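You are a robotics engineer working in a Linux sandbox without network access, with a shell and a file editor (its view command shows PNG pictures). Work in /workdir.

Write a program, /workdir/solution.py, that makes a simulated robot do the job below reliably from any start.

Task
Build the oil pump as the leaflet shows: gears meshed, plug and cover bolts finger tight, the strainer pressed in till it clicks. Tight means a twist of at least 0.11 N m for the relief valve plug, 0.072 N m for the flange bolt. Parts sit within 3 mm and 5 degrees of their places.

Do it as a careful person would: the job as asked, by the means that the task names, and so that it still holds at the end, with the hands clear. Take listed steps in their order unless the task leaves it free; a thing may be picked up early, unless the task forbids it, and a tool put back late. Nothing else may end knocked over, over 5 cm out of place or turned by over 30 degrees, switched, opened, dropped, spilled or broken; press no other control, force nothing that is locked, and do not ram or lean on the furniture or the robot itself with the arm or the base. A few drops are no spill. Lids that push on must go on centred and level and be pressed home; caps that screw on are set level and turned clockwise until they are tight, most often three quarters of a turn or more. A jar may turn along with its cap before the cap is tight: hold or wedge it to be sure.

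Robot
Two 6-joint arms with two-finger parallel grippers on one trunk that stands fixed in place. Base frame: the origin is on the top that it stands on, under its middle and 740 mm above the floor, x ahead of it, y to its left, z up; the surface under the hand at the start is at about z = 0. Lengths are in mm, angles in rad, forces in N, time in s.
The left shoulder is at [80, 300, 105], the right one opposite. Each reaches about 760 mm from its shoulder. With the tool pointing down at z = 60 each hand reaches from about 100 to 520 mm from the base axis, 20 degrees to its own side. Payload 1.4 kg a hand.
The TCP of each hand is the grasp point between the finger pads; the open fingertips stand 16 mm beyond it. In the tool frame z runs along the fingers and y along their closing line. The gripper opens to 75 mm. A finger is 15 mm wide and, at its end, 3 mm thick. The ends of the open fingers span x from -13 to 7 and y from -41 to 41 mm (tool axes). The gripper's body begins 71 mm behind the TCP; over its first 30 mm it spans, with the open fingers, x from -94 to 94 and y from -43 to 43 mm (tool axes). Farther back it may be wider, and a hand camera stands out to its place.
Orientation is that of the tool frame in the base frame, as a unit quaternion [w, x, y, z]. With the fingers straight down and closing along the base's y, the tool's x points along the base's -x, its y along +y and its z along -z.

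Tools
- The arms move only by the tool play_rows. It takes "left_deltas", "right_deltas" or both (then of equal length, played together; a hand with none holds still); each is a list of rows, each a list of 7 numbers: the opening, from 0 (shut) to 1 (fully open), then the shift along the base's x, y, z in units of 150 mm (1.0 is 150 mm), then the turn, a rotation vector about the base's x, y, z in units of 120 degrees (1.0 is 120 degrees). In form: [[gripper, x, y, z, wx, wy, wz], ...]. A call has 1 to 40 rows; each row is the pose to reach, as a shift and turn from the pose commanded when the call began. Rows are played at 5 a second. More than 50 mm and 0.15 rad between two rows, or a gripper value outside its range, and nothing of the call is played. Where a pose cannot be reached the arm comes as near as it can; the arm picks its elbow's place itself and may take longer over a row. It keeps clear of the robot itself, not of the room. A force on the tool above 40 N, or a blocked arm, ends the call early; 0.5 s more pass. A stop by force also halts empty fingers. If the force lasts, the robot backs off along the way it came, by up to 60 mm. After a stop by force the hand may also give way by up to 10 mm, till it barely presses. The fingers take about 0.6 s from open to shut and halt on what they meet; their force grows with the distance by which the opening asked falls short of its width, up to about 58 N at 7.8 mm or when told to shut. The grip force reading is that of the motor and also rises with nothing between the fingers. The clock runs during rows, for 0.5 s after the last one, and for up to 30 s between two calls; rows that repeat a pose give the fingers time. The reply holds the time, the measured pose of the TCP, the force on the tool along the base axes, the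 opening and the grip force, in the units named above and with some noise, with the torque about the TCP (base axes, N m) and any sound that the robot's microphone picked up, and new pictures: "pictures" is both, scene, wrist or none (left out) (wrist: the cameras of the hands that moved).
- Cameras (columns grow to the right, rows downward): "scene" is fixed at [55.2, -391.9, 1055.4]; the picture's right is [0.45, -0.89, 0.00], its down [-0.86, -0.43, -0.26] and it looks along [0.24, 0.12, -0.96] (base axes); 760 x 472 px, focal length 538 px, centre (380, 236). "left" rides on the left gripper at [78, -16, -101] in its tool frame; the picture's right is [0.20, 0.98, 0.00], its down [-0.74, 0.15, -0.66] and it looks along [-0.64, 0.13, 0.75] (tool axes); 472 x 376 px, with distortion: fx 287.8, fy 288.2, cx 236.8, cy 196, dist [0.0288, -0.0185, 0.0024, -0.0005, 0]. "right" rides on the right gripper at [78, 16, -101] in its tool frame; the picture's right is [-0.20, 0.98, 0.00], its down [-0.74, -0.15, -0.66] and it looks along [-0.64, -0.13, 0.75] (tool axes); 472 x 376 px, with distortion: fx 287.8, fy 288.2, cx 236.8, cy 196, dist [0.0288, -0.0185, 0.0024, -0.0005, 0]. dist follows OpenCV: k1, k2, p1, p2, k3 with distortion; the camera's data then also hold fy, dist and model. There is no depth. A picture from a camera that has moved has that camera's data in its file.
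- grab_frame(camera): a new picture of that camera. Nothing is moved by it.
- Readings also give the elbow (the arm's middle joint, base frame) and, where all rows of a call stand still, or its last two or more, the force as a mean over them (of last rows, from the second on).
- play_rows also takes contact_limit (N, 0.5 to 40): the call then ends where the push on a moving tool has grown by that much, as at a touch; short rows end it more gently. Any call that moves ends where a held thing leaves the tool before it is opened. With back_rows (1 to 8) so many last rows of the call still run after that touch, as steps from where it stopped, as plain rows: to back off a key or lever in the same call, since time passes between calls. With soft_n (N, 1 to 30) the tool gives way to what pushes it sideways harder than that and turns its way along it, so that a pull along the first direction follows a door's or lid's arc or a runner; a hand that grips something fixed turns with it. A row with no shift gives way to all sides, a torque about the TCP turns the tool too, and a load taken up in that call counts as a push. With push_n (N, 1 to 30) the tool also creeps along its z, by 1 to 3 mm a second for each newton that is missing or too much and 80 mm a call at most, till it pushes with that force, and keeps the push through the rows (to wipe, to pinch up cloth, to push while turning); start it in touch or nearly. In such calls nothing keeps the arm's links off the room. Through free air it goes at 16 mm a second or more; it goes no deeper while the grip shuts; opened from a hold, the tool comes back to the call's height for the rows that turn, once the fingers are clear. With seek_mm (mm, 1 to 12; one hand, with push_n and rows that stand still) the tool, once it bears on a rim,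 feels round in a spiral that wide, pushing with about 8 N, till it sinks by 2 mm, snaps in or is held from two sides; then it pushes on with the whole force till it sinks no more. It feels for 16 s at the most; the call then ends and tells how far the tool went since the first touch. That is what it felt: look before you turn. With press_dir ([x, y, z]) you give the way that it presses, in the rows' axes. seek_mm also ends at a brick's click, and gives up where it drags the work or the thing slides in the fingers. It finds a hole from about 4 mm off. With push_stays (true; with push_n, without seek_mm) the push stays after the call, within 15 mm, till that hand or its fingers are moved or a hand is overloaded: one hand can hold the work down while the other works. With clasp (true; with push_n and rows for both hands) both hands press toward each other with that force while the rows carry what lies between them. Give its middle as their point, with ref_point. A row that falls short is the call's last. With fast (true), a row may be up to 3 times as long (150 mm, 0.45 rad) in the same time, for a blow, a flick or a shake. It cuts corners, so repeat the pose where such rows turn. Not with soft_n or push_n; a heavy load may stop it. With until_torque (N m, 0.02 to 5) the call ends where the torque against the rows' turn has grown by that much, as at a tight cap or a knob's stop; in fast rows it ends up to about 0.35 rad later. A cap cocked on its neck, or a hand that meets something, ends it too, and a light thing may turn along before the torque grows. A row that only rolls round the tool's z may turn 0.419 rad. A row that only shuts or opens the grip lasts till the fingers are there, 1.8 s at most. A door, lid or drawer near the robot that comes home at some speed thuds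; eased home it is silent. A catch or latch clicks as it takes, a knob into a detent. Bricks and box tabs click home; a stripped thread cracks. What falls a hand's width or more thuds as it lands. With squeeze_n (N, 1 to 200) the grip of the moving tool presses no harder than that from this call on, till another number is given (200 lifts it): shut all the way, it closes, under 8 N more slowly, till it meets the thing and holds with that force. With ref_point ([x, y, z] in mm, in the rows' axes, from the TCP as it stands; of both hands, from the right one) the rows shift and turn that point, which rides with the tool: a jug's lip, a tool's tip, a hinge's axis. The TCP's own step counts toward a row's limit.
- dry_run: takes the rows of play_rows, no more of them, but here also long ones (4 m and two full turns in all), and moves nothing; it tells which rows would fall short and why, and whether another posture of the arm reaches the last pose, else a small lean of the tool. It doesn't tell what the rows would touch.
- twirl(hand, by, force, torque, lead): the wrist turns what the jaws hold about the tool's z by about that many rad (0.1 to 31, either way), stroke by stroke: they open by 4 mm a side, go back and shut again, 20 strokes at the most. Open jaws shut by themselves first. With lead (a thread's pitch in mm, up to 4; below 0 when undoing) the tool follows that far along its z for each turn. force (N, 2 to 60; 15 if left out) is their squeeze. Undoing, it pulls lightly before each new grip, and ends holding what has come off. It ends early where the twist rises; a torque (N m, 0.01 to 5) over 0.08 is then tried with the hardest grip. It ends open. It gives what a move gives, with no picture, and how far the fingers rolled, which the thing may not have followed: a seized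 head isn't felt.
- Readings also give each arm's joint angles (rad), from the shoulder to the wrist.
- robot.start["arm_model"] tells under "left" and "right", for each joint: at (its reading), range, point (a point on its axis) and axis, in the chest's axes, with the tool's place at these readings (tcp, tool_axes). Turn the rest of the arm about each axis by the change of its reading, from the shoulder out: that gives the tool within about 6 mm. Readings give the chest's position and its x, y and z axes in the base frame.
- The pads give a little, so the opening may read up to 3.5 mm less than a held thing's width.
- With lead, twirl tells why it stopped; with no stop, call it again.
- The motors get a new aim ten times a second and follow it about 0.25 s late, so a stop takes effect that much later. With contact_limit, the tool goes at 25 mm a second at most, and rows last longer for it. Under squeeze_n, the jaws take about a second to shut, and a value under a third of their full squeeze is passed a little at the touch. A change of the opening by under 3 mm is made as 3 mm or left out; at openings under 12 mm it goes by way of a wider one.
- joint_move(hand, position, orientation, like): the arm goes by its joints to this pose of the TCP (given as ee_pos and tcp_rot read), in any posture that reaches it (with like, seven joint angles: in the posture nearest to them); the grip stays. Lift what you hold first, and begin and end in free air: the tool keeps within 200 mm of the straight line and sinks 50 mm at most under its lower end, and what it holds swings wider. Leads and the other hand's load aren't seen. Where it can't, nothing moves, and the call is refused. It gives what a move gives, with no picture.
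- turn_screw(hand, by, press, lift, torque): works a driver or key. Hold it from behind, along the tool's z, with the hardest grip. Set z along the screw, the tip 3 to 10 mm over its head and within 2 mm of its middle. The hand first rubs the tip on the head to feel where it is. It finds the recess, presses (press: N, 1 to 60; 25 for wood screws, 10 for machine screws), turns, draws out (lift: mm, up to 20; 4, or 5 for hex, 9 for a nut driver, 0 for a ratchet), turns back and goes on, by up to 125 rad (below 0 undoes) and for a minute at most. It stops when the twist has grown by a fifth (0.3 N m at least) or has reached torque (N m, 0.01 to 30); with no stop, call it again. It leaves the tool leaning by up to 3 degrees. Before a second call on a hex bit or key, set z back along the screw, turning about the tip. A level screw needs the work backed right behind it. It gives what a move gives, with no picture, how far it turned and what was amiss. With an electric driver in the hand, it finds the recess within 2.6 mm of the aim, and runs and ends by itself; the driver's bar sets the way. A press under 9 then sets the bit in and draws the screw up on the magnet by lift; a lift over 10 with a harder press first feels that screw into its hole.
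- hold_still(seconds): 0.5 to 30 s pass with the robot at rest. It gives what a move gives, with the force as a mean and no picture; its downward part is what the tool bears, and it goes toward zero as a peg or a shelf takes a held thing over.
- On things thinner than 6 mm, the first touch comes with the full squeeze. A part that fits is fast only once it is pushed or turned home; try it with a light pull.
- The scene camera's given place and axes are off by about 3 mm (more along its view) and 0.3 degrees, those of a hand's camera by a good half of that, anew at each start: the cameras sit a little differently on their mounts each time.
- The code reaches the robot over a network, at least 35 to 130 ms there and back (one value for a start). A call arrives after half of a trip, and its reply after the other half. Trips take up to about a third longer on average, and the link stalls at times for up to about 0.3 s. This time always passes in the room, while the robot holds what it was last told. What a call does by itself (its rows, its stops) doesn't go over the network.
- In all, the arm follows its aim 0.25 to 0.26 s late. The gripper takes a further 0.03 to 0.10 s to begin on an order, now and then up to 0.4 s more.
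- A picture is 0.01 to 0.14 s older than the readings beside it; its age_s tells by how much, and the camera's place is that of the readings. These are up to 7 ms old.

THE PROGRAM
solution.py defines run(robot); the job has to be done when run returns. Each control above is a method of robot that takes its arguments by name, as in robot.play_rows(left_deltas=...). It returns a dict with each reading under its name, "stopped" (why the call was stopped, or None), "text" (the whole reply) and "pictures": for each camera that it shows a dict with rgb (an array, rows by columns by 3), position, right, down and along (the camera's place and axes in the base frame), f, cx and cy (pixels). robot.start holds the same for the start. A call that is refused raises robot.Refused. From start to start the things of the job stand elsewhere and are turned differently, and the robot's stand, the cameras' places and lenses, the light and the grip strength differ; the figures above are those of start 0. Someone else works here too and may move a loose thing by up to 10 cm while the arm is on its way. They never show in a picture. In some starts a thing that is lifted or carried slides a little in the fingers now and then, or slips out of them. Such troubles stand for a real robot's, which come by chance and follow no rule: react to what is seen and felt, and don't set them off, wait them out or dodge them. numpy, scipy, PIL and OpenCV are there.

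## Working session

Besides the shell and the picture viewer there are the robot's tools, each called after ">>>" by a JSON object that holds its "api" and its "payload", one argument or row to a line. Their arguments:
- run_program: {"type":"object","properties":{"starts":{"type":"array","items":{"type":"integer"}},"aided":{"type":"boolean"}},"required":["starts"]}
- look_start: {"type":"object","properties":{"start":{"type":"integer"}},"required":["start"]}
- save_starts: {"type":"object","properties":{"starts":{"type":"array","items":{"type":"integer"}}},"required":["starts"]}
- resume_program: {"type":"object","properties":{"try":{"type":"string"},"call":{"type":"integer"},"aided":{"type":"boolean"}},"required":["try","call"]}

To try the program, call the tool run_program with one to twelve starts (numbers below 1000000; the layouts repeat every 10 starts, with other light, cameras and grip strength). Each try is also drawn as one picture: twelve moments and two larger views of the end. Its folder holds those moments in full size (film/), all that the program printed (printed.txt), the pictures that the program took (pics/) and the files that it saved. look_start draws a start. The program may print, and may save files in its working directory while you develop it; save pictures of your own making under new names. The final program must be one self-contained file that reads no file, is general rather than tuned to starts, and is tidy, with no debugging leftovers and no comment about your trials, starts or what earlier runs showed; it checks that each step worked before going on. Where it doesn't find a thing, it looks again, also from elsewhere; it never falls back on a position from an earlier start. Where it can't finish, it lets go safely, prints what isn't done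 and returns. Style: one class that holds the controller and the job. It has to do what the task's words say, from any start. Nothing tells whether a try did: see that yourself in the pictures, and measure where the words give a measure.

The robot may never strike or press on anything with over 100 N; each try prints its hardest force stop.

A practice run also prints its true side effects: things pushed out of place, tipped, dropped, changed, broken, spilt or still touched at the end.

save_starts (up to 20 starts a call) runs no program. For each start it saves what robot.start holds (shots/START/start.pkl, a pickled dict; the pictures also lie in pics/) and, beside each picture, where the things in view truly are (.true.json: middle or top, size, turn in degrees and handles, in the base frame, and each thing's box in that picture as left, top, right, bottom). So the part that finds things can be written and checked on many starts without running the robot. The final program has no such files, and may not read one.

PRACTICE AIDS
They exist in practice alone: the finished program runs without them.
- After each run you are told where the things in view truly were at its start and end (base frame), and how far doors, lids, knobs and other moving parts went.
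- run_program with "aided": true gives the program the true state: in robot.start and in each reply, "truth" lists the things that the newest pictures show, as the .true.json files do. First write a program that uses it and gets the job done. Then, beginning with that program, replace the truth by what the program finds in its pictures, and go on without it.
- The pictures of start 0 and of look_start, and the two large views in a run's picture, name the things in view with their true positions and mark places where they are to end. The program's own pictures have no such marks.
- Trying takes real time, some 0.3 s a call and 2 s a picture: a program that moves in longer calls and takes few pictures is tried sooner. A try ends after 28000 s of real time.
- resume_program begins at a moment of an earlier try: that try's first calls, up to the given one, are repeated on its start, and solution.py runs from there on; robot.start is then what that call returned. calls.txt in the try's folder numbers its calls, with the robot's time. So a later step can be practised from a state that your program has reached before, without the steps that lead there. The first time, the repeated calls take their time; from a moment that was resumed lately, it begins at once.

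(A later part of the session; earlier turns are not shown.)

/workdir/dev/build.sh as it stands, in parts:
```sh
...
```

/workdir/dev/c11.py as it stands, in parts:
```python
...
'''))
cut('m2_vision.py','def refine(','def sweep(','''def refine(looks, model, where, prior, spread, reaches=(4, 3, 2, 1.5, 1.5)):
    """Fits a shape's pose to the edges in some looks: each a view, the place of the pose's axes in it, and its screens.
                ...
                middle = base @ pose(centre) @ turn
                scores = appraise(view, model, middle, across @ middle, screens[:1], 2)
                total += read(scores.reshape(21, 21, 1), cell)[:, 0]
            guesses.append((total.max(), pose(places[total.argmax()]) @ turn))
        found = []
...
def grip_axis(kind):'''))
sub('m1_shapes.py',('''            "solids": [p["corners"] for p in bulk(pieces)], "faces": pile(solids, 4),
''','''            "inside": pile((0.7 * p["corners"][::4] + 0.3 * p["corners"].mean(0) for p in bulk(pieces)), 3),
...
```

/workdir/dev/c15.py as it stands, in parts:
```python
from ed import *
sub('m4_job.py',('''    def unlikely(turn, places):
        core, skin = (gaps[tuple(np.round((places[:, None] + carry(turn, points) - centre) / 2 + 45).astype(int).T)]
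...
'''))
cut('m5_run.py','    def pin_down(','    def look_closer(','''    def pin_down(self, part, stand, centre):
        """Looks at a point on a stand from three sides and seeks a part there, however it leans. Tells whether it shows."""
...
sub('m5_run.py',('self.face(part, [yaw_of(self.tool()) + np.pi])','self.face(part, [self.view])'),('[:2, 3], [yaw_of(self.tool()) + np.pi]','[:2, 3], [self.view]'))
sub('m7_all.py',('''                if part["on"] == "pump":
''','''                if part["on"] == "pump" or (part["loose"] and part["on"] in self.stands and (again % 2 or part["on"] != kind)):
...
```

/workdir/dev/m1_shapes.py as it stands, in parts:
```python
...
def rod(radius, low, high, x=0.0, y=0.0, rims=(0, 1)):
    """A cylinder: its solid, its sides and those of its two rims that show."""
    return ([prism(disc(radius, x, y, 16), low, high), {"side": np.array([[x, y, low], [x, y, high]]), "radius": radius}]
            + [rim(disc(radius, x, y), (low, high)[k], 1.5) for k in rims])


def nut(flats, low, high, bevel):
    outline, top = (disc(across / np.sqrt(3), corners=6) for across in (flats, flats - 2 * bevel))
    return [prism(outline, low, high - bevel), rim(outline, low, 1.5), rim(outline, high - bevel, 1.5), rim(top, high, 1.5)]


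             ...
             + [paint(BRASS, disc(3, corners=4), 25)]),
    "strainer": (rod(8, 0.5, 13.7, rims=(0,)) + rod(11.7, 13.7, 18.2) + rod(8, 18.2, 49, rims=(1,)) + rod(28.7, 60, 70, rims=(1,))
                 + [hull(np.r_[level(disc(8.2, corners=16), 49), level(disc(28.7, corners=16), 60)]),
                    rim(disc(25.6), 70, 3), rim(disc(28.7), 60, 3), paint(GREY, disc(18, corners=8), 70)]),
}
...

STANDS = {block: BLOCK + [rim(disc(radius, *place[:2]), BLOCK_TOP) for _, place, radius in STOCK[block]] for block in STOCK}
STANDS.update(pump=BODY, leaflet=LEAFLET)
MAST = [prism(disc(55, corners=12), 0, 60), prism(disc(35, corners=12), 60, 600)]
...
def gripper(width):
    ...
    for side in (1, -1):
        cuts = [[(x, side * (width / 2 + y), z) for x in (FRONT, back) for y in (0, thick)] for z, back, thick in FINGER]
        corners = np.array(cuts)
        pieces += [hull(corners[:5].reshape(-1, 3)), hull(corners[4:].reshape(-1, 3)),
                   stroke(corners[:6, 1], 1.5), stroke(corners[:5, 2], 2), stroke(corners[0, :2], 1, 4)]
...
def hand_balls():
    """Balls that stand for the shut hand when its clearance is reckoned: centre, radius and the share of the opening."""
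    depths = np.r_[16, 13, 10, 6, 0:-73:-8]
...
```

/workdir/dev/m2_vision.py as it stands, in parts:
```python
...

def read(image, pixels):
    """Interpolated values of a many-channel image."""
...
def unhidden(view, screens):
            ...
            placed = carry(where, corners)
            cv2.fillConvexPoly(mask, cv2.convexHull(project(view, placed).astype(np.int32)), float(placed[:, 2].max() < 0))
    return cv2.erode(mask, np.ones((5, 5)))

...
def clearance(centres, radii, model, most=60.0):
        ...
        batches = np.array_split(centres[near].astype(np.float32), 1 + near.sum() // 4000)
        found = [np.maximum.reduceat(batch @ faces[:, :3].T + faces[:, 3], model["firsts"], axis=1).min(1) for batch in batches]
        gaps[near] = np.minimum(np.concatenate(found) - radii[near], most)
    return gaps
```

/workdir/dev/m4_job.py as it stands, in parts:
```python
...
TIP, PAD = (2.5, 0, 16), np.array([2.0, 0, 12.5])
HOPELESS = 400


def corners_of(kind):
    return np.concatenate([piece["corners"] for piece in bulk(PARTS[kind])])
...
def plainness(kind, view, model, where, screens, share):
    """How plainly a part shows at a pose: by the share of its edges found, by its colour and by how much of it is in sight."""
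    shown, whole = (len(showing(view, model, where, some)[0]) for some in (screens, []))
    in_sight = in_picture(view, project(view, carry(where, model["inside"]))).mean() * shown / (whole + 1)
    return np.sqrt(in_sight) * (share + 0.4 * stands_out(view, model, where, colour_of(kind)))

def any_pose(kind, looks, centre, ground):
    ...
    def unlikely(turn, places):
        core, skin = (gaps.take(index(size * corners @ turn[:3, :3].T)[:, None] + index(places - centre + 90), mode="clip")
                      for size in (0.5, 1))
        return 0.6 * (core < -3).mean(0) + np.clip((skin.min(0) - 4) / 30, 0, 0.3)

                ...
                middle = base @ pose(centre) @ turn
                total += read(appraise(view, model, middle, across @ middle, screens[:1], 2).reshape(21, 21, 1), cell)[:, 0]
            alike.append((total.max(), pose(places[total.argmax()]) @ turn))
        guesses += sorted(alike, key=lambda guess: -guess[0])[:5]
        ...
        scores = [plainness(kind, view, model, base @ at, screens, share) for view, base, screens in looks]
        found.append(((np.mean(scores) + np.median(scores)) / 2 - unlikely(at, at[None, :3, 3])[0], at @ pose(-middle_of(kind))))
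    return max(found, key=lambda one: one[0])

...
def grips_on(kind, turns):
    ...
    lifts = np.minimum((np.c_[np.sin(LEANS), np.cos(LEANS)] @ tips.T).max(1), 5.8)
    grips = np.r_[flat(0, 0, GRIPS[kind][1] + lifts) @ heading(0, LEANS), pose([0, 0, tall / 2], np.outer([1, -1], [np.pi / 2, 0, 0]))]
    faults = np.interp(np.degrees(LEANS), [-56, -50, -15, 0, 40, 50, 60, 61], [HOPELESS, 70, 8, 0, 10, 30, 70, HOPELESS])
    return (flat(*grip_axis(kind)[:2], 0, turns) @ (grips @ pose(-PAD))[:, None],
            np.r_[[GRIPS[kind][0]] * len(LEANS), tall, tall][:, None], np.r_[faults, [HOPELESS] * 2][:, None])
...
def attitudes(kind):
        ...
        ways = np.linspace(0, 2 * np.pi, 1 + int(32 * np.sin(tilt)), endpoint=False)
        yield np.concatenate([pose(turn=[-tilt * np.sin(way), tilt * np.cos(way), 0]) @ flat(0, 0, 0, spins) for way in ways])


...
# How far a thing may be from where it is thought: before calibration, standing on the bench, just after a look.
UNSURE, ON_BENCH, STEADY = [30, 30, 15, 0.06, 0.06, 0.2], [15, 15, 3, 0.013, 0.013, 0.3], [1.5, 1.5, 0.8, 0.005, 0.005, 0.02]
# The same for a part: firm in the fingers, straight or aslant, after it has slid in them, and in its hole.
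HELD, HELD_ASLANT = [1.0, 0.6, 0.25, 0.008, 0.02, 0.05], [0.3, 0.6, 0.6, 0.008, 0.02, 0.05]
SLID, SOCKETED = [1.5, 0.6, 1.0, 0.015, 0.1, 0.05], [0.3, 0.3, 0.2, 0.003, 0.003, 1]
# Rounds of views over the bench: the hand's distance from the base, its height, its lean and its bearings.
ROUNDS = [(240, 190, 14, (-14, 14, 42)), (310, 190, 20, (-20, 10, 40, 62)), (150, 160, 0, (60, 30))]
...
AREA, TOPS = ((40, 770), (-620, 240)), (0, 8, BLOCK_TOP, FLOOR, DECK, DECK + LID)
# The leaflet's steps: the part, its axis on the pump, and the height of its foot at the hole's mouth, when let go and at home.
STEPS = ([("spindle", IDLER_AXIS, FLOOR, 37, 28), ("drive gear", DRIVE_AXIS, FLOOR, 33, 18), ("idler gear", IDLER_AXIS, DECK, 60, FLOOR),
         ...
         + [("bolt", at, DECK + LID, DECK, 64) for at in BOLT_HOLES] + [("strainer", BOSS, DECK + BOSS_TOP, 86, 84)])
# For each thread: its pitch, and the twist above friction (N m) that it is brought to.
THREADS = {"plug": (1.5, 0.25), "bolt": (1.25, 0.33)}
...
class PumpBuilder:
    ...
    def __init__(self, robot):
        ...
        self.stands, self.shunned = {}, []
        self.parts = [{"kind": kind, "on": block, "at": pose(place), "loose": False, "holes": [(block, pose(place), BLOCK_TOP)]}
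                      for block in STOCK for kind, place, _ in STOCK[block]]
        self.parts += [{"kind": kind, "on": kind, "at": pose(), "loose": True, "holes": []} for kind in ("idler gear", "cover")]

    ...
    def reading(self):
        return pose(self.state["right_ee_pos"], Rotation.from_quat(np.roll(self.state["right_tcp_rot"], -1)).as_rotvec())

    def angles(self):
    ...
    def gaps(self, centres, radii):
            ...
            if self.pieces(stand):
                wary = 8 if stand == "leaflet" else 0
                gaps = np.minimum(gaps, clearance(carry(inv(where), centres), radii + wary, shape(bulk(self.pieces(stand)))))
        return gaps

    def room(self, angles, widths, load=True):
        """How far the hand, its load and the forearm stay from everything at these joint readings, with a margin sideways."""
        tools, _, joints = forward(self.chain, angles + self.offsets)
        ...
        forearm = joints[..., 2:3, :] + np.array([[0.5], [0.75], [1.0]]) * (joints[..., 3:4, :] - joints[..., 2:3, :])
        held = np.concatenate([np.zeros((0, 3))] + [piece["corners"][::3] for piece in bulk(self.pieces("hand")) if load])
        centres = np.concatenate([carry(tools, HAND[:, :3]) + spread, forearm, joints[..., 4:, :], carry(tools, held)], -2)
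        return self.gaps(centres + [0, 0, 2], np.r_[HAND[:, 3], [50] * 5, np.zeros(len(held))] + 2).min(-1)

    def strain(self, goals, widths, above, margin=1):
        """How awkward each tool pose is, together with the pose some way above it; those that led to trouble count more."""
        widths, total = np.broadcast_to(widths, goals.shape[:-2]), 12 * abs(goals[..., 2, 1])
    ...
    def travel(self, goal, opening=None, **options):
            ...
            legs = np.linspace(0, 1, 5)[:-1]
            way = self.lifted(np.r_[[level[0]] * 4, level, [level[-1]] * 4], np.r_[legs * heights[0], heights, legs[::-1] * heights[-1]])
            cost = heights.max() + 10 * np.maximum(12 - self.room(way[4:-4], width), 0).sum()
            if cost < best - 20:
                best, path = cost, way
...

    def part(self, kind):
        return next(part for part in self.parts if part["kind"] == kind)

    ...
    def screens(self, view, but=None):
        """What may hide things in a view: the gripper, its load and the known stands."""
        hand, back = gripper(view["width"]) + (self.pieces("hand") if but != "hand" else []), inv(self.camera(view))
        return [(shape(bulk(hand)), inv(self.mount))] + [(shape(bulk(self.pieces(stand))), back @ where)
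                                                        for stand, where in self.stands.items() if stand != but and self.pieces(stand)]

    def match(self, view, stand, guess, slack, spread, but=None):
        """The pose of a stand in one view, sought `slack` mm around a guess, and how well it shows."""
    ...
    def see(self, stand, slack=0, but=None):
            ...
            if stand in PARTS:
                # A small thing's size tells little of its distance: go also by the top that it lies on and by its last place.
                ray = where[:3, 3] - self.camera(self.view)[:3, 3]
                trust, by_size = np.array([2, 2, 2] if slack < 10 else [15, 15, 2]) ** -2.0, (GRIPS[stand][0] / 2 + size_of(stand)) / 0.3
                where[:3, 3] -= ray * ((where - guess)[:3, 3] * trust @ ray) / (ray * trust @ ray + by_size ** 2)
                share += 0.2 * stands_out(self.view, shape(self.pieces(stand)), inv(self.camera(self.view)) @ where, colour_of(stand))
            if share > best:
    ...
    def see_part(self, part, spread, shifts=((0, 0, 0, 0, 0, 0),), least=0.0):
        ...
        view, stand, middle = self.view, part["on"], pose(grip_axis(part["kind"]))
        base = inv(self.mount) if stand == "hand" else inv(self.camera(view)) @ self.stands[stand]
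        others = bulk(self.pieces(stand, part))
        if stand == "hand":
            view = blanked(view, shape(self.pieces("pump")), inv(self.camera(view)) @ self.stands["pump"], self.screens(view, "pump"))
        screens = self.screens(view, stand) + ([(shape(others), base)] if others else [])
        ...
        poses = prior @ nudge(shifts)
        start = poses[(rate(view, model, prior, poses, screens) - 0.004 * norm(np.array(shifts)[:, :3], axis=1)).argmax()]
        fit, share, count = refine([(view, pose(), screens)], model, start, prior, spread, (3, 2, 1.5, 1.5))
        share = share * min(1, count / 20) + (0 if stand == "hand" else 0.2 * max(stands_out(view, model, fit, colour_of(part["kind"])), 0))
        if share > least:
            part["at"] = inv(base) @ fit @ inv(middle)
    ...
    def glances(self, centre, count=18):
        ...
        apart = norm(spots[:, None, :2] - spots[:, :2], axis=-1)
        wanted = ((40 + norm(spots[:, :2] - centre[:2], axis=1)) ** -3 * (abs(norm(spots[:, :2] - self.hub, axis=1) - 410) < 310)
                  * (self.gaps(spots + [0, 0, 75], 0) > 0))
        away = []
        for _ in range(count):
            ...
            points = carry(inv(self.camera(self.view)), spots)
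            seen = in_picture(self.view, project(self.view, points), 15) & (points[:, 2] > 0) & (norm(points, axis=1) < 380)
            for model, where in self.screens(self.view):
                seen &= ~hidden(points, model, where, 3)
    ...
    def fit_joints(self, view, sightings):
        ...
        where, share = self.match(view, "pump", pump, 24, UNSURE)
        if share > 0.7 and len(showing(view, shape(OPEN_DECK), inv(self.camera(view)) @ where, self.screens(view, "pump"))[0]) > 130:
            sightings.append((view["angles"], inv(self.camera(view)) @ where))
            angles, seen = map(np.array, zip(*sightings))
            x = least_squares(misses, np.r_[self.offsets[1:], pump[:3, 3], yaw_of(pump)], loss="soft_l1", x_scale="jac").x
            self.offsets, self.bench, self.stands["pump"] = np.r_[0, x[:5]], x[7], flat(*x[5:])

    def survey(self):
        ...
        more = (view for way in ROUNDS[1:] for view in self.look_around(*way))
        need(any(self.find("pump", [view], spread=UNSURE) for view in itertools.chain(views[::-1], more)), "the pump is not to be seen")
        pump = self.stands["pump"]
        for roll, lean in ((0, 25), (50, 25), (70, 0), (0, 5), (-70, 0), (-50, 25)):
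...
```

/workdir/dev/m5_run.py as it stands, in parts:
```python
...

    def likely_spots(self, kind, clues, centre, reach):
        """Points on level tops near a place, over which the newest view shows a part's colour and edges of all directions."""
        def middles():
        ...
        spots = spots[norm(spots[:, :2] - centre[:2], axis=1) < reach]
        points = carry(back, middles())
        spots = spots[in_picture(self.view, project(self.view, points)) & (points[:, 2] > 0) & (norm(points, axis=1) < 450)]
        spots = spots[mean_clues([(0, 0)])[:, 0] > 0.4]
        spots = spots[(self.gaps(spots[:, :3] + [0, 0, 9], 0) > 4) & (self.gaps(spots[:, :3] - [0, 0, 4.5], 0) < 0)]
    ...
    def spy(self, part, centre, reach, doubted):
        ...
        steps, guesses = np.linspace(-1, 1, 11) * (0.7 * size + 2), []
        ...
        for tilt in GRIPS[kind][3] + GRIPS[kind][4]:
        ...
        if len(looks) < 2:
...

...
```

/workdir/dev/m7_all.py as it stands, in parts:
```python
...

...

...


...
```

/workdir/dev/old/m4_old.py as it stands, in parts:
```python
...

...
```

```bash
cd /workdir/dev; mkdir -p old/ctx7; cp m[0-9]_*.py old/ctx7/; cat > c16.py <<'EOF'
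from ed import *
sub('m1_shapes.py',
('''    return ([prism(disc(radius, x, y, 16), low, high), {"side": np.array([[x, y, low], [x, y, high]]), "radius": radius}]
            + [rim(disc(radius, x, y), (low, high)[k], 1.5) for k in rims])
''','''    solid = prism(disc(radius, x, y, 16), low, high)
    sides = {"side": np.array([[x, y, low], [x, y, high]]), "radius": radius}
    return [solid, sides] + [rim(disc(radius, x, y), (low, high)[k], 1.5) for k in rims]
'''),
('''    return [prism(outline, low, high - bevel), rim(outline, low, 1.5), rim(outline, high - bevel, 1.5), rim(top, high, 1.5)]
''','''    shoulder = high - bevel
    return [prism(outline, low, shoulder), rim(outline, low, 1.5), rim(outline, shoulder, 1.5), rim(top, high, 1.5)]
'''),
(''' + rod(8, 18.2, 49, rims=(1,)) + rod(28.7, 60, 70, rims=(1,))
''',''' + rod(8, 18.2, 49, rims=(1,))
                 + rod(28.7, 60, 70, rims=(1,))
'''),
('''for _, place, radius in STOCK[block]] for block in STOCK}''','''for _, place, radius in STOCK[block]]
          for block in STOCK}'''),
('''        cuts = [[(x, side * (width / 2 + y), z) for x in (FRONT, back) for y in (0, thick)] for z, back, thick in FINGER]
        corners = np.array(cuts)
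''','''        corners = np.array([[(x, side * (width / 2 + y), z) for x in (FRONT, back) for y in (0, thick)]
                            for z, back, thick in FINGER])
'''),
('Balls that stand for the shut hand when its clearance is reckoned: centre, radius and the share of the opening.','Balls that stand for the shut hand: centre, radius, and the share of the opening by which each moves out.'))
sub('m2_vision.py',
('''            cv2.fillConvexPoly(mask, cv2.convexHull(project(view, placed).astype(np.int32)), float(placed[:, 2].max() < 0))
''','''            outline = cv2.convexHull(project(view, placed).astype(np.int32))
            cv2.fillConvexPoly(mask, outline, float(placed[:, 2].max() < 0))
'''),
('''model["firsts"], axis=1).min(1) for batch in batches]''','''model["firsts"], axis=1).min(1)
                 for batch in batches]'''))
sub('m4_job.py',
('How plainly a part shows at a pose: by the share of its edges found, by its colour and by how much of it is in sight.','How plainly a part shows at a pose: by the share of its edges found, its colour and how much is in sight.'),
('''        core, skin = (gaps.take(index(size * corners @ turn[:3, :3].T)[:, None] + index(places - centre + 90), mode="clip")
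                      for size in (0.5, 1))
''','''        arms, middles = corners @ turn[:3, :3].T, index(places - centre + 90)
        core, skin = (gaps.take(index(size * arms)[:, None] + middles, mode="clip") for size in (0.5, 1))
'''),
('''                total += read(appraise(view, model, middle, across @ middle, screens[:1], 2).reshape(21, 21, 1), cell)[:, 0]
''','''                scores = appraise(view, model, middle, across @ middle, screens[:1], 2)
                total += read(scores.reshape(21, 21, 1), cell)[:, 0]
'''),
('''        found.append(((np.mean(scores) + np.median(scores)) / 2 - unlikely(at, at[None, :3, 3])[0], at @ pose(-middle_of(kind))))
''','''        score = (np.mean(scores) + np.median(scores)) / 2 - unlikely(at, at[None, :3, 3])[0]
        found.append((score, at @ pose(-middle_of(kind))))
'''),
('''    grips = np.r_[flat(0, 0, GRIPS[kind][1] + lifts) @ heading(0, LEANS), pose([0, 0, tall / 2], np.outer([1, -1], [np.pi / 2, 0, 0]))]
    faults = np.interp(np.degrees(LEANS), [-56, -50, -15, 0, 40, 50, 60, 61], [HOPELESS, 70, 8, 0, 10, 30, 70, HOPELESS])
''','''    by_ends = pose([0, 0, tall / 2], np.outer([1, -1], [np.pi / 2, 0, 0]))
    grips = np.r_[flat(0, 0, GRIPS[kind][1] + lifts) @ heading(0, LEANS), by_ends]
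    faults = np.interp(np.degrees(LEANS), *LEAN_FAULTS)
'''),
('''HOPELESS = 400
''','''HOPELESS = 400
# How ill a grip suits the work on the pump, by its lean (degrees).
LEAN_FAULTS = [-56, -50, -15, 0, 40, 50, 60, 61], [HOPELESS, 70, 8, 0, 10, 30, 70, HOPELESS]
'''),
('''        yield np.concatenate([pose(turn=[-tilt * np.sin(way), tilt * np.cos(way), 0]) @ flat(0, 0, 0, spins) for way in ways])
''','''        tilts = pose(turn=tilt * np.c_[-np.sin(ways), np.cos(ways), 0 * ways])
        yield (tilts[:, None] @ flat(0, 0, 0, spins)).reshape(-1, 4, 4)
'''),
('''UNSURE, ON_BENCH, STEADY = [30, 30, 15, 0.06, 0.06, 0.2], [15, 15, 3, 0.013, 0.013, 0.3], [1.5, 1.5, 0.8, 0.005, 0.005, 0.02]
''','''UNSURE = [30, 30, 15, 0.06, 0.06, 0.2]
ON_BENCH = [15, 15, 3, 0.013, 0.013, 0.3]
STEADY = [1.5, 1.5, 0.8, 0.005, 0.005, 0.02]
'''),
('''HELD, HELD_ASLANT = [1.0, 0.6, 0.25, 0.008, 0.02, 0.05], [0.3, 0.6, 0.6, 0.008, 0.02, 0.05]
SLID, SOCKETED = [1.5, 0.6, 1.0, 0.015, 0.1, 0.05], [0.3, 0.3, 0.2, 0.003, 0.003, 1]
''','''HELD = [1.0, 0.6, 0.25, 0.008, 0.02, 0.05]
HELD_ASLANT = [0.3, 0.6, 0.6, 0.008, 0.02, 0.05]
SLID = [1.5, 0.6, 1.0, 0.015, 0.1, 0.05]
SOCKETED = [0.3, 0.3, 0.2, 0.003, 0.003, 1]
'''),
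('''        self.parts = [{"kind": kind, "on": block, "at": pose(place), "loose": False, "holes": [(block, pose(place), BLOCK_TOP)]}
''','''        self.parts = [dict(kind=kind, on=block, at=pose(place), loose=False, holes=[(block, pose(place), BLOCK_TOP)])
'''),
('''[{"kind": kind, "on": kind, "at": pose(), "loose": True, "holes": []} for''','''[dict(kind=kind, on=kind, at=pose(), loose=True, holes=[]) for'''),
('''        return pose(self.state["right_ee_pos"], Rotation.from_quat(np.roll(self.state["right_tcp_rot"], -1)).as_rotvec())
''','''        turn = Rotation.from_quat(np.roll(self.state["right_tcp_rot"], -1))
        return pose(self.state["right_ee_pos"], turn.as_rotvec())
'''),
('''                wary = 8 if stand == "leaflet" else 0
                gaps = np.minimum(gaps, clearance(carry(inv(where), centres), radii + wary, shape(bulk(self.pieces(stand)))))
''','''                solids, wary = shape(bulk(self.pieces(stand))), 8 if stand == "leaflet" else 0
                gaps = np.minimum(gaps, clearance(carry(inv(where), centres), radii + wary, solids))
'''),
('How far the hand, its load and the forearm stay from everything at these joint readings, with a margin sideways.','How far hand, load and forearm stay from everything at these joint readings, with a margin sideways.'),
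('''        held = np.concatenate([np.zeros((0, 3))] + [piece["corners"][::3] for piece in bulk(self.pieces("hand")) if load])
        centres = np.concatenate([carry(tools, HAND[:, :3]) + spread, forearm, joints[..., 4:, :], carry(tools, held)], -2)
''','''        solids = bulk(self.pieces("hand")) if load else []
        held = np.concatenate([np.zeros((0, 3))] + [solid["corners"][::3] for solid in solids])
        hand = carry(tools, HAND[:, :3]) + spread
        centres = np.concatenate([hand, forearm, joints[..., 4:, :], carry(tools, held)], -2)
'''),
('How awkward each tool pose is, together with the pose some way above it; those that led to trouble count more.','How awkward each tool pose is, with the pose some way above it; those that led to trouble count more.'),
('''            way = self.lifted(np.r_[[level[0]] * 4, level, [level[-1]] * 4], np.r_[legs * heights[0], heights, legs[::-1] * heights[-1]])
''','''            way = self.lifted(np.r_[[level[0]] * 4, level, [level[-1]] * 4],
                              np.r_[legs * heights[0], heights, legs[::-1] * heights[-1]])
'''),
('''    def part(self, kind):
''','''    def seen(self, where):
        """A pose in the axes of the newest view."""
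        return inv(self.camera(self.view)) @ where

    def part(self, kind):
'''),
('''        hand, back = gripper(view["width"]) + (self.pieces("hand") if but != "hand" else []), inv(self.camera(view))
        return [(shape(bulk(hand)), inv(self.mount))] + [(shape(bulk(self.pieces(stand))), back @ where)
                                                        for stand, where in self.stands.items() if stand != but and self.pieces(stand)]
''','''        hand, back = gripper(view["width"]) + (self.pieces("hand") if but != "hand" else []), inv(self.camera(view))
        stands = [(shape(bulk(self.pieces(stand))), back @ where)
                  for stand, where in self.stands.items() if stand != but and self.pieces(stand)]
        return [(shape(bulk(hand)), inv(self.mount))] + stands
'''),
("# A small thing's size tells little of its distance: go also by the top that it lies on and by its last place.","# A small thing's size tells little of its distance: go also by its top and by its last place."),
('''                trust, by_size = np.array([2, 2, 2] if slack < 10 else [15, 15, 2]) ** -2.0, (GRIPS[stand][0] / 2 + size_of(stand)) / 0.3
''','''                trust = np.array([2, 2, 2] if slack < 10 else [15, 15, 2]) ** -2.0
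                by_size = (GRIPS[stand][0] / 2 + size_of(stand)) / 0.3
'''),
('shape(self.pieces(stand)), inv(self.camera(self.view)) @ where, colour_of(stand))','shape(self.pieces(stand)), self.seen(where), colour_of(stand))'),
('''inv(self.camera(view)) @ self.stands[stand]
        others''','''self.seen(self.stands[stand])
        others'''),
('''shape(self.pieces("pump")), inv(self.camera(view)) @ self.stands["pump"], self.screens(view, "pump"))''','''shape(self.pieces("pump")), self.seen(self.stands["pump"]), self.screens(view, "pump"))'''),
('''        start = poses[(rate(view, model, prior, poses, screens) - 0.004 * norm(np.array(shifts)[:, :3], axis=1)).argmax()]
        fit, share, count = refine([(view, pose(), screens)], model, start, prior, spread, (3, 2, 1.5, 1.5))
        share = share * min(1, count / 20) + (0 if stand == "hand" else 0.2 * max(stands_out(view, model, fit, colour_of(part["kind"])), 0))
''','''        scores = rate(view, model, prior, poses, screens) - 0.004 * norm(np.array(shifts)[:, :3], axis=1)
        start = poses[scores.argmax()]
        fit, share, count = refine([(view, pose(), screens)], model, start, prior, spread, (3, 2, 1.5, 1.5))
        share *= min(1, count / 20)
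        if stand != "hand":
            share += 0.2 * max(stands_out(view, model, fit, colour_of(part["kind"])), 0)
'''),
('''        wanted = ((40 + norm(spots[:, :2] - centre[:2], axis=1)) ** -3 * (abs(norm(spots[:, :2] - self.hub, axis=1) - 410) < 310)
                  * (self.gaps(spots + [0, 0, 75], 0) > 0))
''','''        within = (abs(norm(spots[:, :2] - self.hub, axis=1) - 410) < 310) & (self.gaps(spots + [0, 0, 75], 0) > 0)
        wanted = within * (40 + norm(spots[:, :2] - centre[:2], axis=1)) ** -3
'''),
('''            seen = in_picture(self.view, project(self.view, points), 15) & (points[:, 2] > 0) & (norm(points, axis=1) < 380)
''','''            seen = in_sight(self.view, points, 380, 15)
'''),
('''        if share > 0.7 and len(showing(view, shape(OPEN_DECK), inv(self.camera(view)) @ where, self.screens(view, "pump"))[0]) > 130:
            sightings.append((view["angles"], inv(self.camera(view)) @ where))
''','''        sighting = inv(self.camera(view)) @ where
        if share > 0.7 and len(showing(view, shape(OPEN_DECK), sighting, self.screens(view, "pump"))[0]) > 130:
            sightings.append((view["angles"], sighting))
'''),
('''            x = least_squares(misses, np.r_[self.offsets[1:], pump[:3, 3], yaw_of(pump)], loss="soft_l1", x_scale="jac").x
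''','''            first = np.r_[self.offsets[1:], pump[:3, 3], yaw_of(pump)]
            x = least_squares(misses, first, loss="soft_l1", x_scale="jac").x
'''),
('''        need(any(self.find("pump", [view], spread=UNSURE) for view in itertools.chain(views[::-1], more)), "the pump is not to be seen")
''','''        found = any(self.find("pump", [view], spread=UNSURE) for view in itertools.chain(views[::-1], more))
        need(found, "the pump is not to be seen")
'''),
('''    in_sight = in_picture(view, project(view, carry(where, model["inside"]))).mean() * shown / (whole + 1)
    return np.sqrt(in_sight) *''','''    framed = in_picture(view, project(view, carry(where, model["inside"]))).mean()
    return np.sqrt(framed * shown / (whole + 1)) *'''))
cut('m4_job.py',"# The leaflet's steps","# For each thread",'''# The leaflet's steps: the part, its axis on the pump, and the heights of its foot at the hole's mouth,
# when it is let go and at home.
STEPS = [("spindle", IDLER_AXIS, FLOOR, 37, 28),
         ("drive gear", DRIVE_AXIS, FLOOR, 33, 18),
         ("idler gear", IDLER_AXIS, DECK, 60, FLOOR),
         ("plunger", TOWER, DECK, 62, 15),
         ("spring", TOWER, DECK, 60, 37),
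         ("plug", TOWER, DECK, DECK, 64),
         *[("dowel", at, DECK, 64, 60) for at in DOWEL_HOLES],
         ("cover", (0, 0), DECK + 8, DECK, DECK),
         *[("bolt", at, DECK + LID, DECK, 64) for at in BOLT_HOLES],
         ("strainer", BOSS, DECK + BOSS_TOP, 86, 84)]
''')
sub('m2_vision.py',('''def read(image''','''def in_sight(view, points, reach, margin=3):
    """Which points (camera axes) are in the picture and within a distance."""
    return in_picture(view, project(view, points), margin) & (points[:, 2] > 0) & (norm(points, axis=1) < reach)


def read(image'''))
sub('m5_run.py',
("Points on level tops near a place, over which the newest view shows a part's colour and edges of all directions.","Points on level tops near a place, where the newest view shows a part's colour and edges of all kinds."),
('''        points = carry(back, middles())
        spots = spots[in_picture(self.view, project(self.view, points)) & (points[:, 2] > 0) & (norm(points, axis=1) < 450)]
''','''        spots = spots[in_sight(self.view, carry(back, middles()), 450)]
'''),
('''centre, reach) if all(norm(spot - at) > size for at in doubted)]''','''centre, reach)
                 if all(norm(spot - at) > size for at in doubted)]'''),
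('''        found, fell = [(0.0, None, None)], part["at"]
''','''        found, fell, spread = [(0.0, None, None)], part["at"], [5, 5, size / 12, size / 600, size / 600, 0.3]
'''),
('''steps[1] - steps[0] + 1, [5, 5, size / 12, size / 600, size / 600, 0.3])
            found.append((plainness(kind, view, model, back @ stand @ rest, self.screens(view, kind), share), stand, rest))
''','''steps[1] - steps[0] + 1, spread)
            score = plainness(kind, view, model, back @ stand @ rest, self.screens(view, kind), share)
            found.append((score, stand, rest))
'''),
("Looks at a point on a stand from three sides and seeks a part there, however it leans. Tells whether it shows.","Seeks a part, however it leans, by three looks at a point on a stand. Tells whether it shows there."),
('''                base = inv(self.camera(self.view)) @ self.stands[stand]
                view = self.view if kind == "cover" else blanked(self.view, ground, base, self.screens(self.view, stand))
''','''                view, base = self.view, self.seen(self.stands[stand])
                if kind != "cover":
                    view = blanked(view, ground, base, self.screens(view, stand))
'''),
('''        spots = np.c_[self.hub + radii[:, None] * np.c_[np.cos(bearings), np.sin(bearings)], np.full(len(radii), self.bench)]
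''','''        spots = level(self.hub + radii[:, None] * np.c_[np.cos(bearings), np.sin(bearings)], self.bench)
'''),
('''@ grips, widths + 12, 25) + 10 * (abs(grips[..., 2, 1]) > 0.9)
''','''@ grips, widths + 12, 25)
        here += 10 * (abs(grips[..., 2, 1]) > 0.9)
'''),
('''            stations = np.array([flat(*spot, self.bearing(pose(spot)) + rad([0, 90, 180, 270])) @ resting(kind, tilt) for tilt in tilts])
''','''            ways = flat(*spot, self.bearing(pose(spot)) + rad([0, 90, 180, 270]))
            stations = np.array([ways @ resting(kind, tilt) for tilt in tilts])
'''),
('''        share = self.see_part(part, HELD if tilt_of(before) > rad(147) else HELD_ASLANT, grid(near, near, [0], [0], [0], [0]))
''','''        spread = HELD if tilt_of(before) > rad(147) else HELD_ASLANT
        share = self.see_part(part, spread, grid(near, near, [0], [0], [0], [0]))
'''),
("The pose of a part in its hole. The idler is turned to mesh with the drive gear; the last parts go by the cover.","The pose of a part in its hole. The idler meshes with the drive gear; the last parts go by the cover."),
('''        goals = goal @ flat(0, 0, 0, np.arange(0, 2 * np.pi - 0.01, GRIPS[part["kind"]][2] if "gear" in part["kind"] or part["kind"] == "cover" else rad(15)))
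''','''        step = GRIPS[part["kind"]][2] if part["kind"] in ("drive gear", "idler gear", "cover") else rad(15)
        goals = goal @ flat(0, 0, 0, np.arange(0, 2 * np.pi - 0.01, step))
'''),
('''            if (depth < 9 or self.sink(part, aim, 6) > 3) and self.sink(part, aim, depth + 2.5 * (kind in THREADS)) > depth - 3:
''','''            entered = depth < 9 or self.sink(part, aim, 6) > 3
            if entered and self.sink(part, aim, depth + 2.5 * (kind in THREADS)) > depth - 3:
'''),
('''carry(inv(self.camera(self.view)) @ self.stands["pump"], points)))''','''carry(self.seen(self.stands["pump"]), points)))'''),
('''        goals = pose(tower[:3, 3]) @ heading(self.bearing(tower) + rad(np.arange(-90, 91, 30)), -0.35) @ pose(-self.mount[:3, 3])
''','''        yaws = self.bearing(tower) + rad(np.arange(-90, 91, 30))
        goals = pose(tower[:3, 3]) @ heading(yaws, -0.35) @ pose(-self.mount[:3, 3])
'''),
('''            share = self.see_part(part, [0.6, 0.6, spread, 0.005, 0.005, 0.01 + reach], grid(near, near, heights, [0], [0], turns))
''','''            shifts = grid(near, near, heights, [0], [0], turns)
            share = self.see_part(part, [0.6, 0.6, spread, 0.005, 0.005, 0.01 + reach], shifts)
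'''))
sub('m7_all.py',
('''    def place(self''','''    def is_home(self, part, rest):
        """Tells whether a part is in its seat on the pump: down to a height, or for the strainer, clicked in."""
        seated = part["on"] == "pump" and not part["loose"]
        return seated and (self.clicked if part["kind"] == "strainer" else part["at"][2, 3] < rest + 2.5)

    def place(self'''),
('need(self.clicked if kind == "strainer" else part["at"][2, 3] < rest + 2.5, f','need(self.is_home(part, rest), f'),
('''        rest = release if kind in THREADS else home
        if part["on"] is None''','''        if part["on"] is None'''),
('''if part["on"] != "pump" or part["loose"] or not (self.clicked if kind == "strainer" else part["at"][2, 3] < rest + 2.5):''','''if not self.is_home(part, release if kind in THREADS else home):'''))
EOF
python3 c16.py; cat > t38.py <<'EOF'
# replay a logged run against the FINAL solution.py; reports the largest difference in the rows
import sys, pickle, cv2, numpy as np, importlib.util
sp=importlib.util.spec_from_file_location('s','/workdir/solution.py'); S=importlib.util.module_from_spec(sp); sp.loader.exec_module(S)
if len(sys.argv)>2: S.BENT=float(sys.argv[2])
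st,log=pickle.load(open(f'/workdir/runs/{sys.argv[1]}/log.pkl','rb'))
class Rp:
    start=st; n=0; worst=0
    class Refused(Exception): pass
    def play_rows(s,**k):
        _,K,r=log[s.n]; s.n+=1; key='right_deltas' if 'right_deltas' in k else 'left_deltas'
        assert {a:b for a,b in k.items() if a!=key}=={a:b for a,b in K.items() if a!=key} and np.shape(k[key])==np.shape(K[key]),s.n
        s.worst=max(s.worst,abs(np.array(k[key])-K[key]).max())
        for p in (r.get('pictures') or {}).values(): p['rgb']=cv2.imdecode(p['rgb'],1)
        return r
r=Rp()
try: S.run(r)
finally: print(sys.argv[1],r.n,'of',len(log),'worst',r.worst)
EOF
./build.sh; awk 'length($0)>120{print NR": "$0}' ../solution.py; (python3 t38.py 028_start43 0.0649 2>&1 | tail -3) & (python3 t38.py 028_start50 0.0649 2>&1 | tail -3); wait
```

```text
028_start50 530 of 530 worst 0
028_start43 524 of 524 worst 0
```

```bash
cd /workdir/dev; python3 - <<'EOF'
from ed import *
sub('m7_all.py',('''            self.back_off(True)
        except (RuntimeError, self.robot.Refused) as trouble:
            print(f"The hand''','''            self.back_off(True)
            self.travel(pose([*self.hub + [230, -40], 190]) @ heading(0, rad(10)), 75)
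        except (RuntimeError, self.robot.Refused) as trouble:
            print(f"The hand'''))
EOF
./build.sh x18.py
```

```text
(no output)
```

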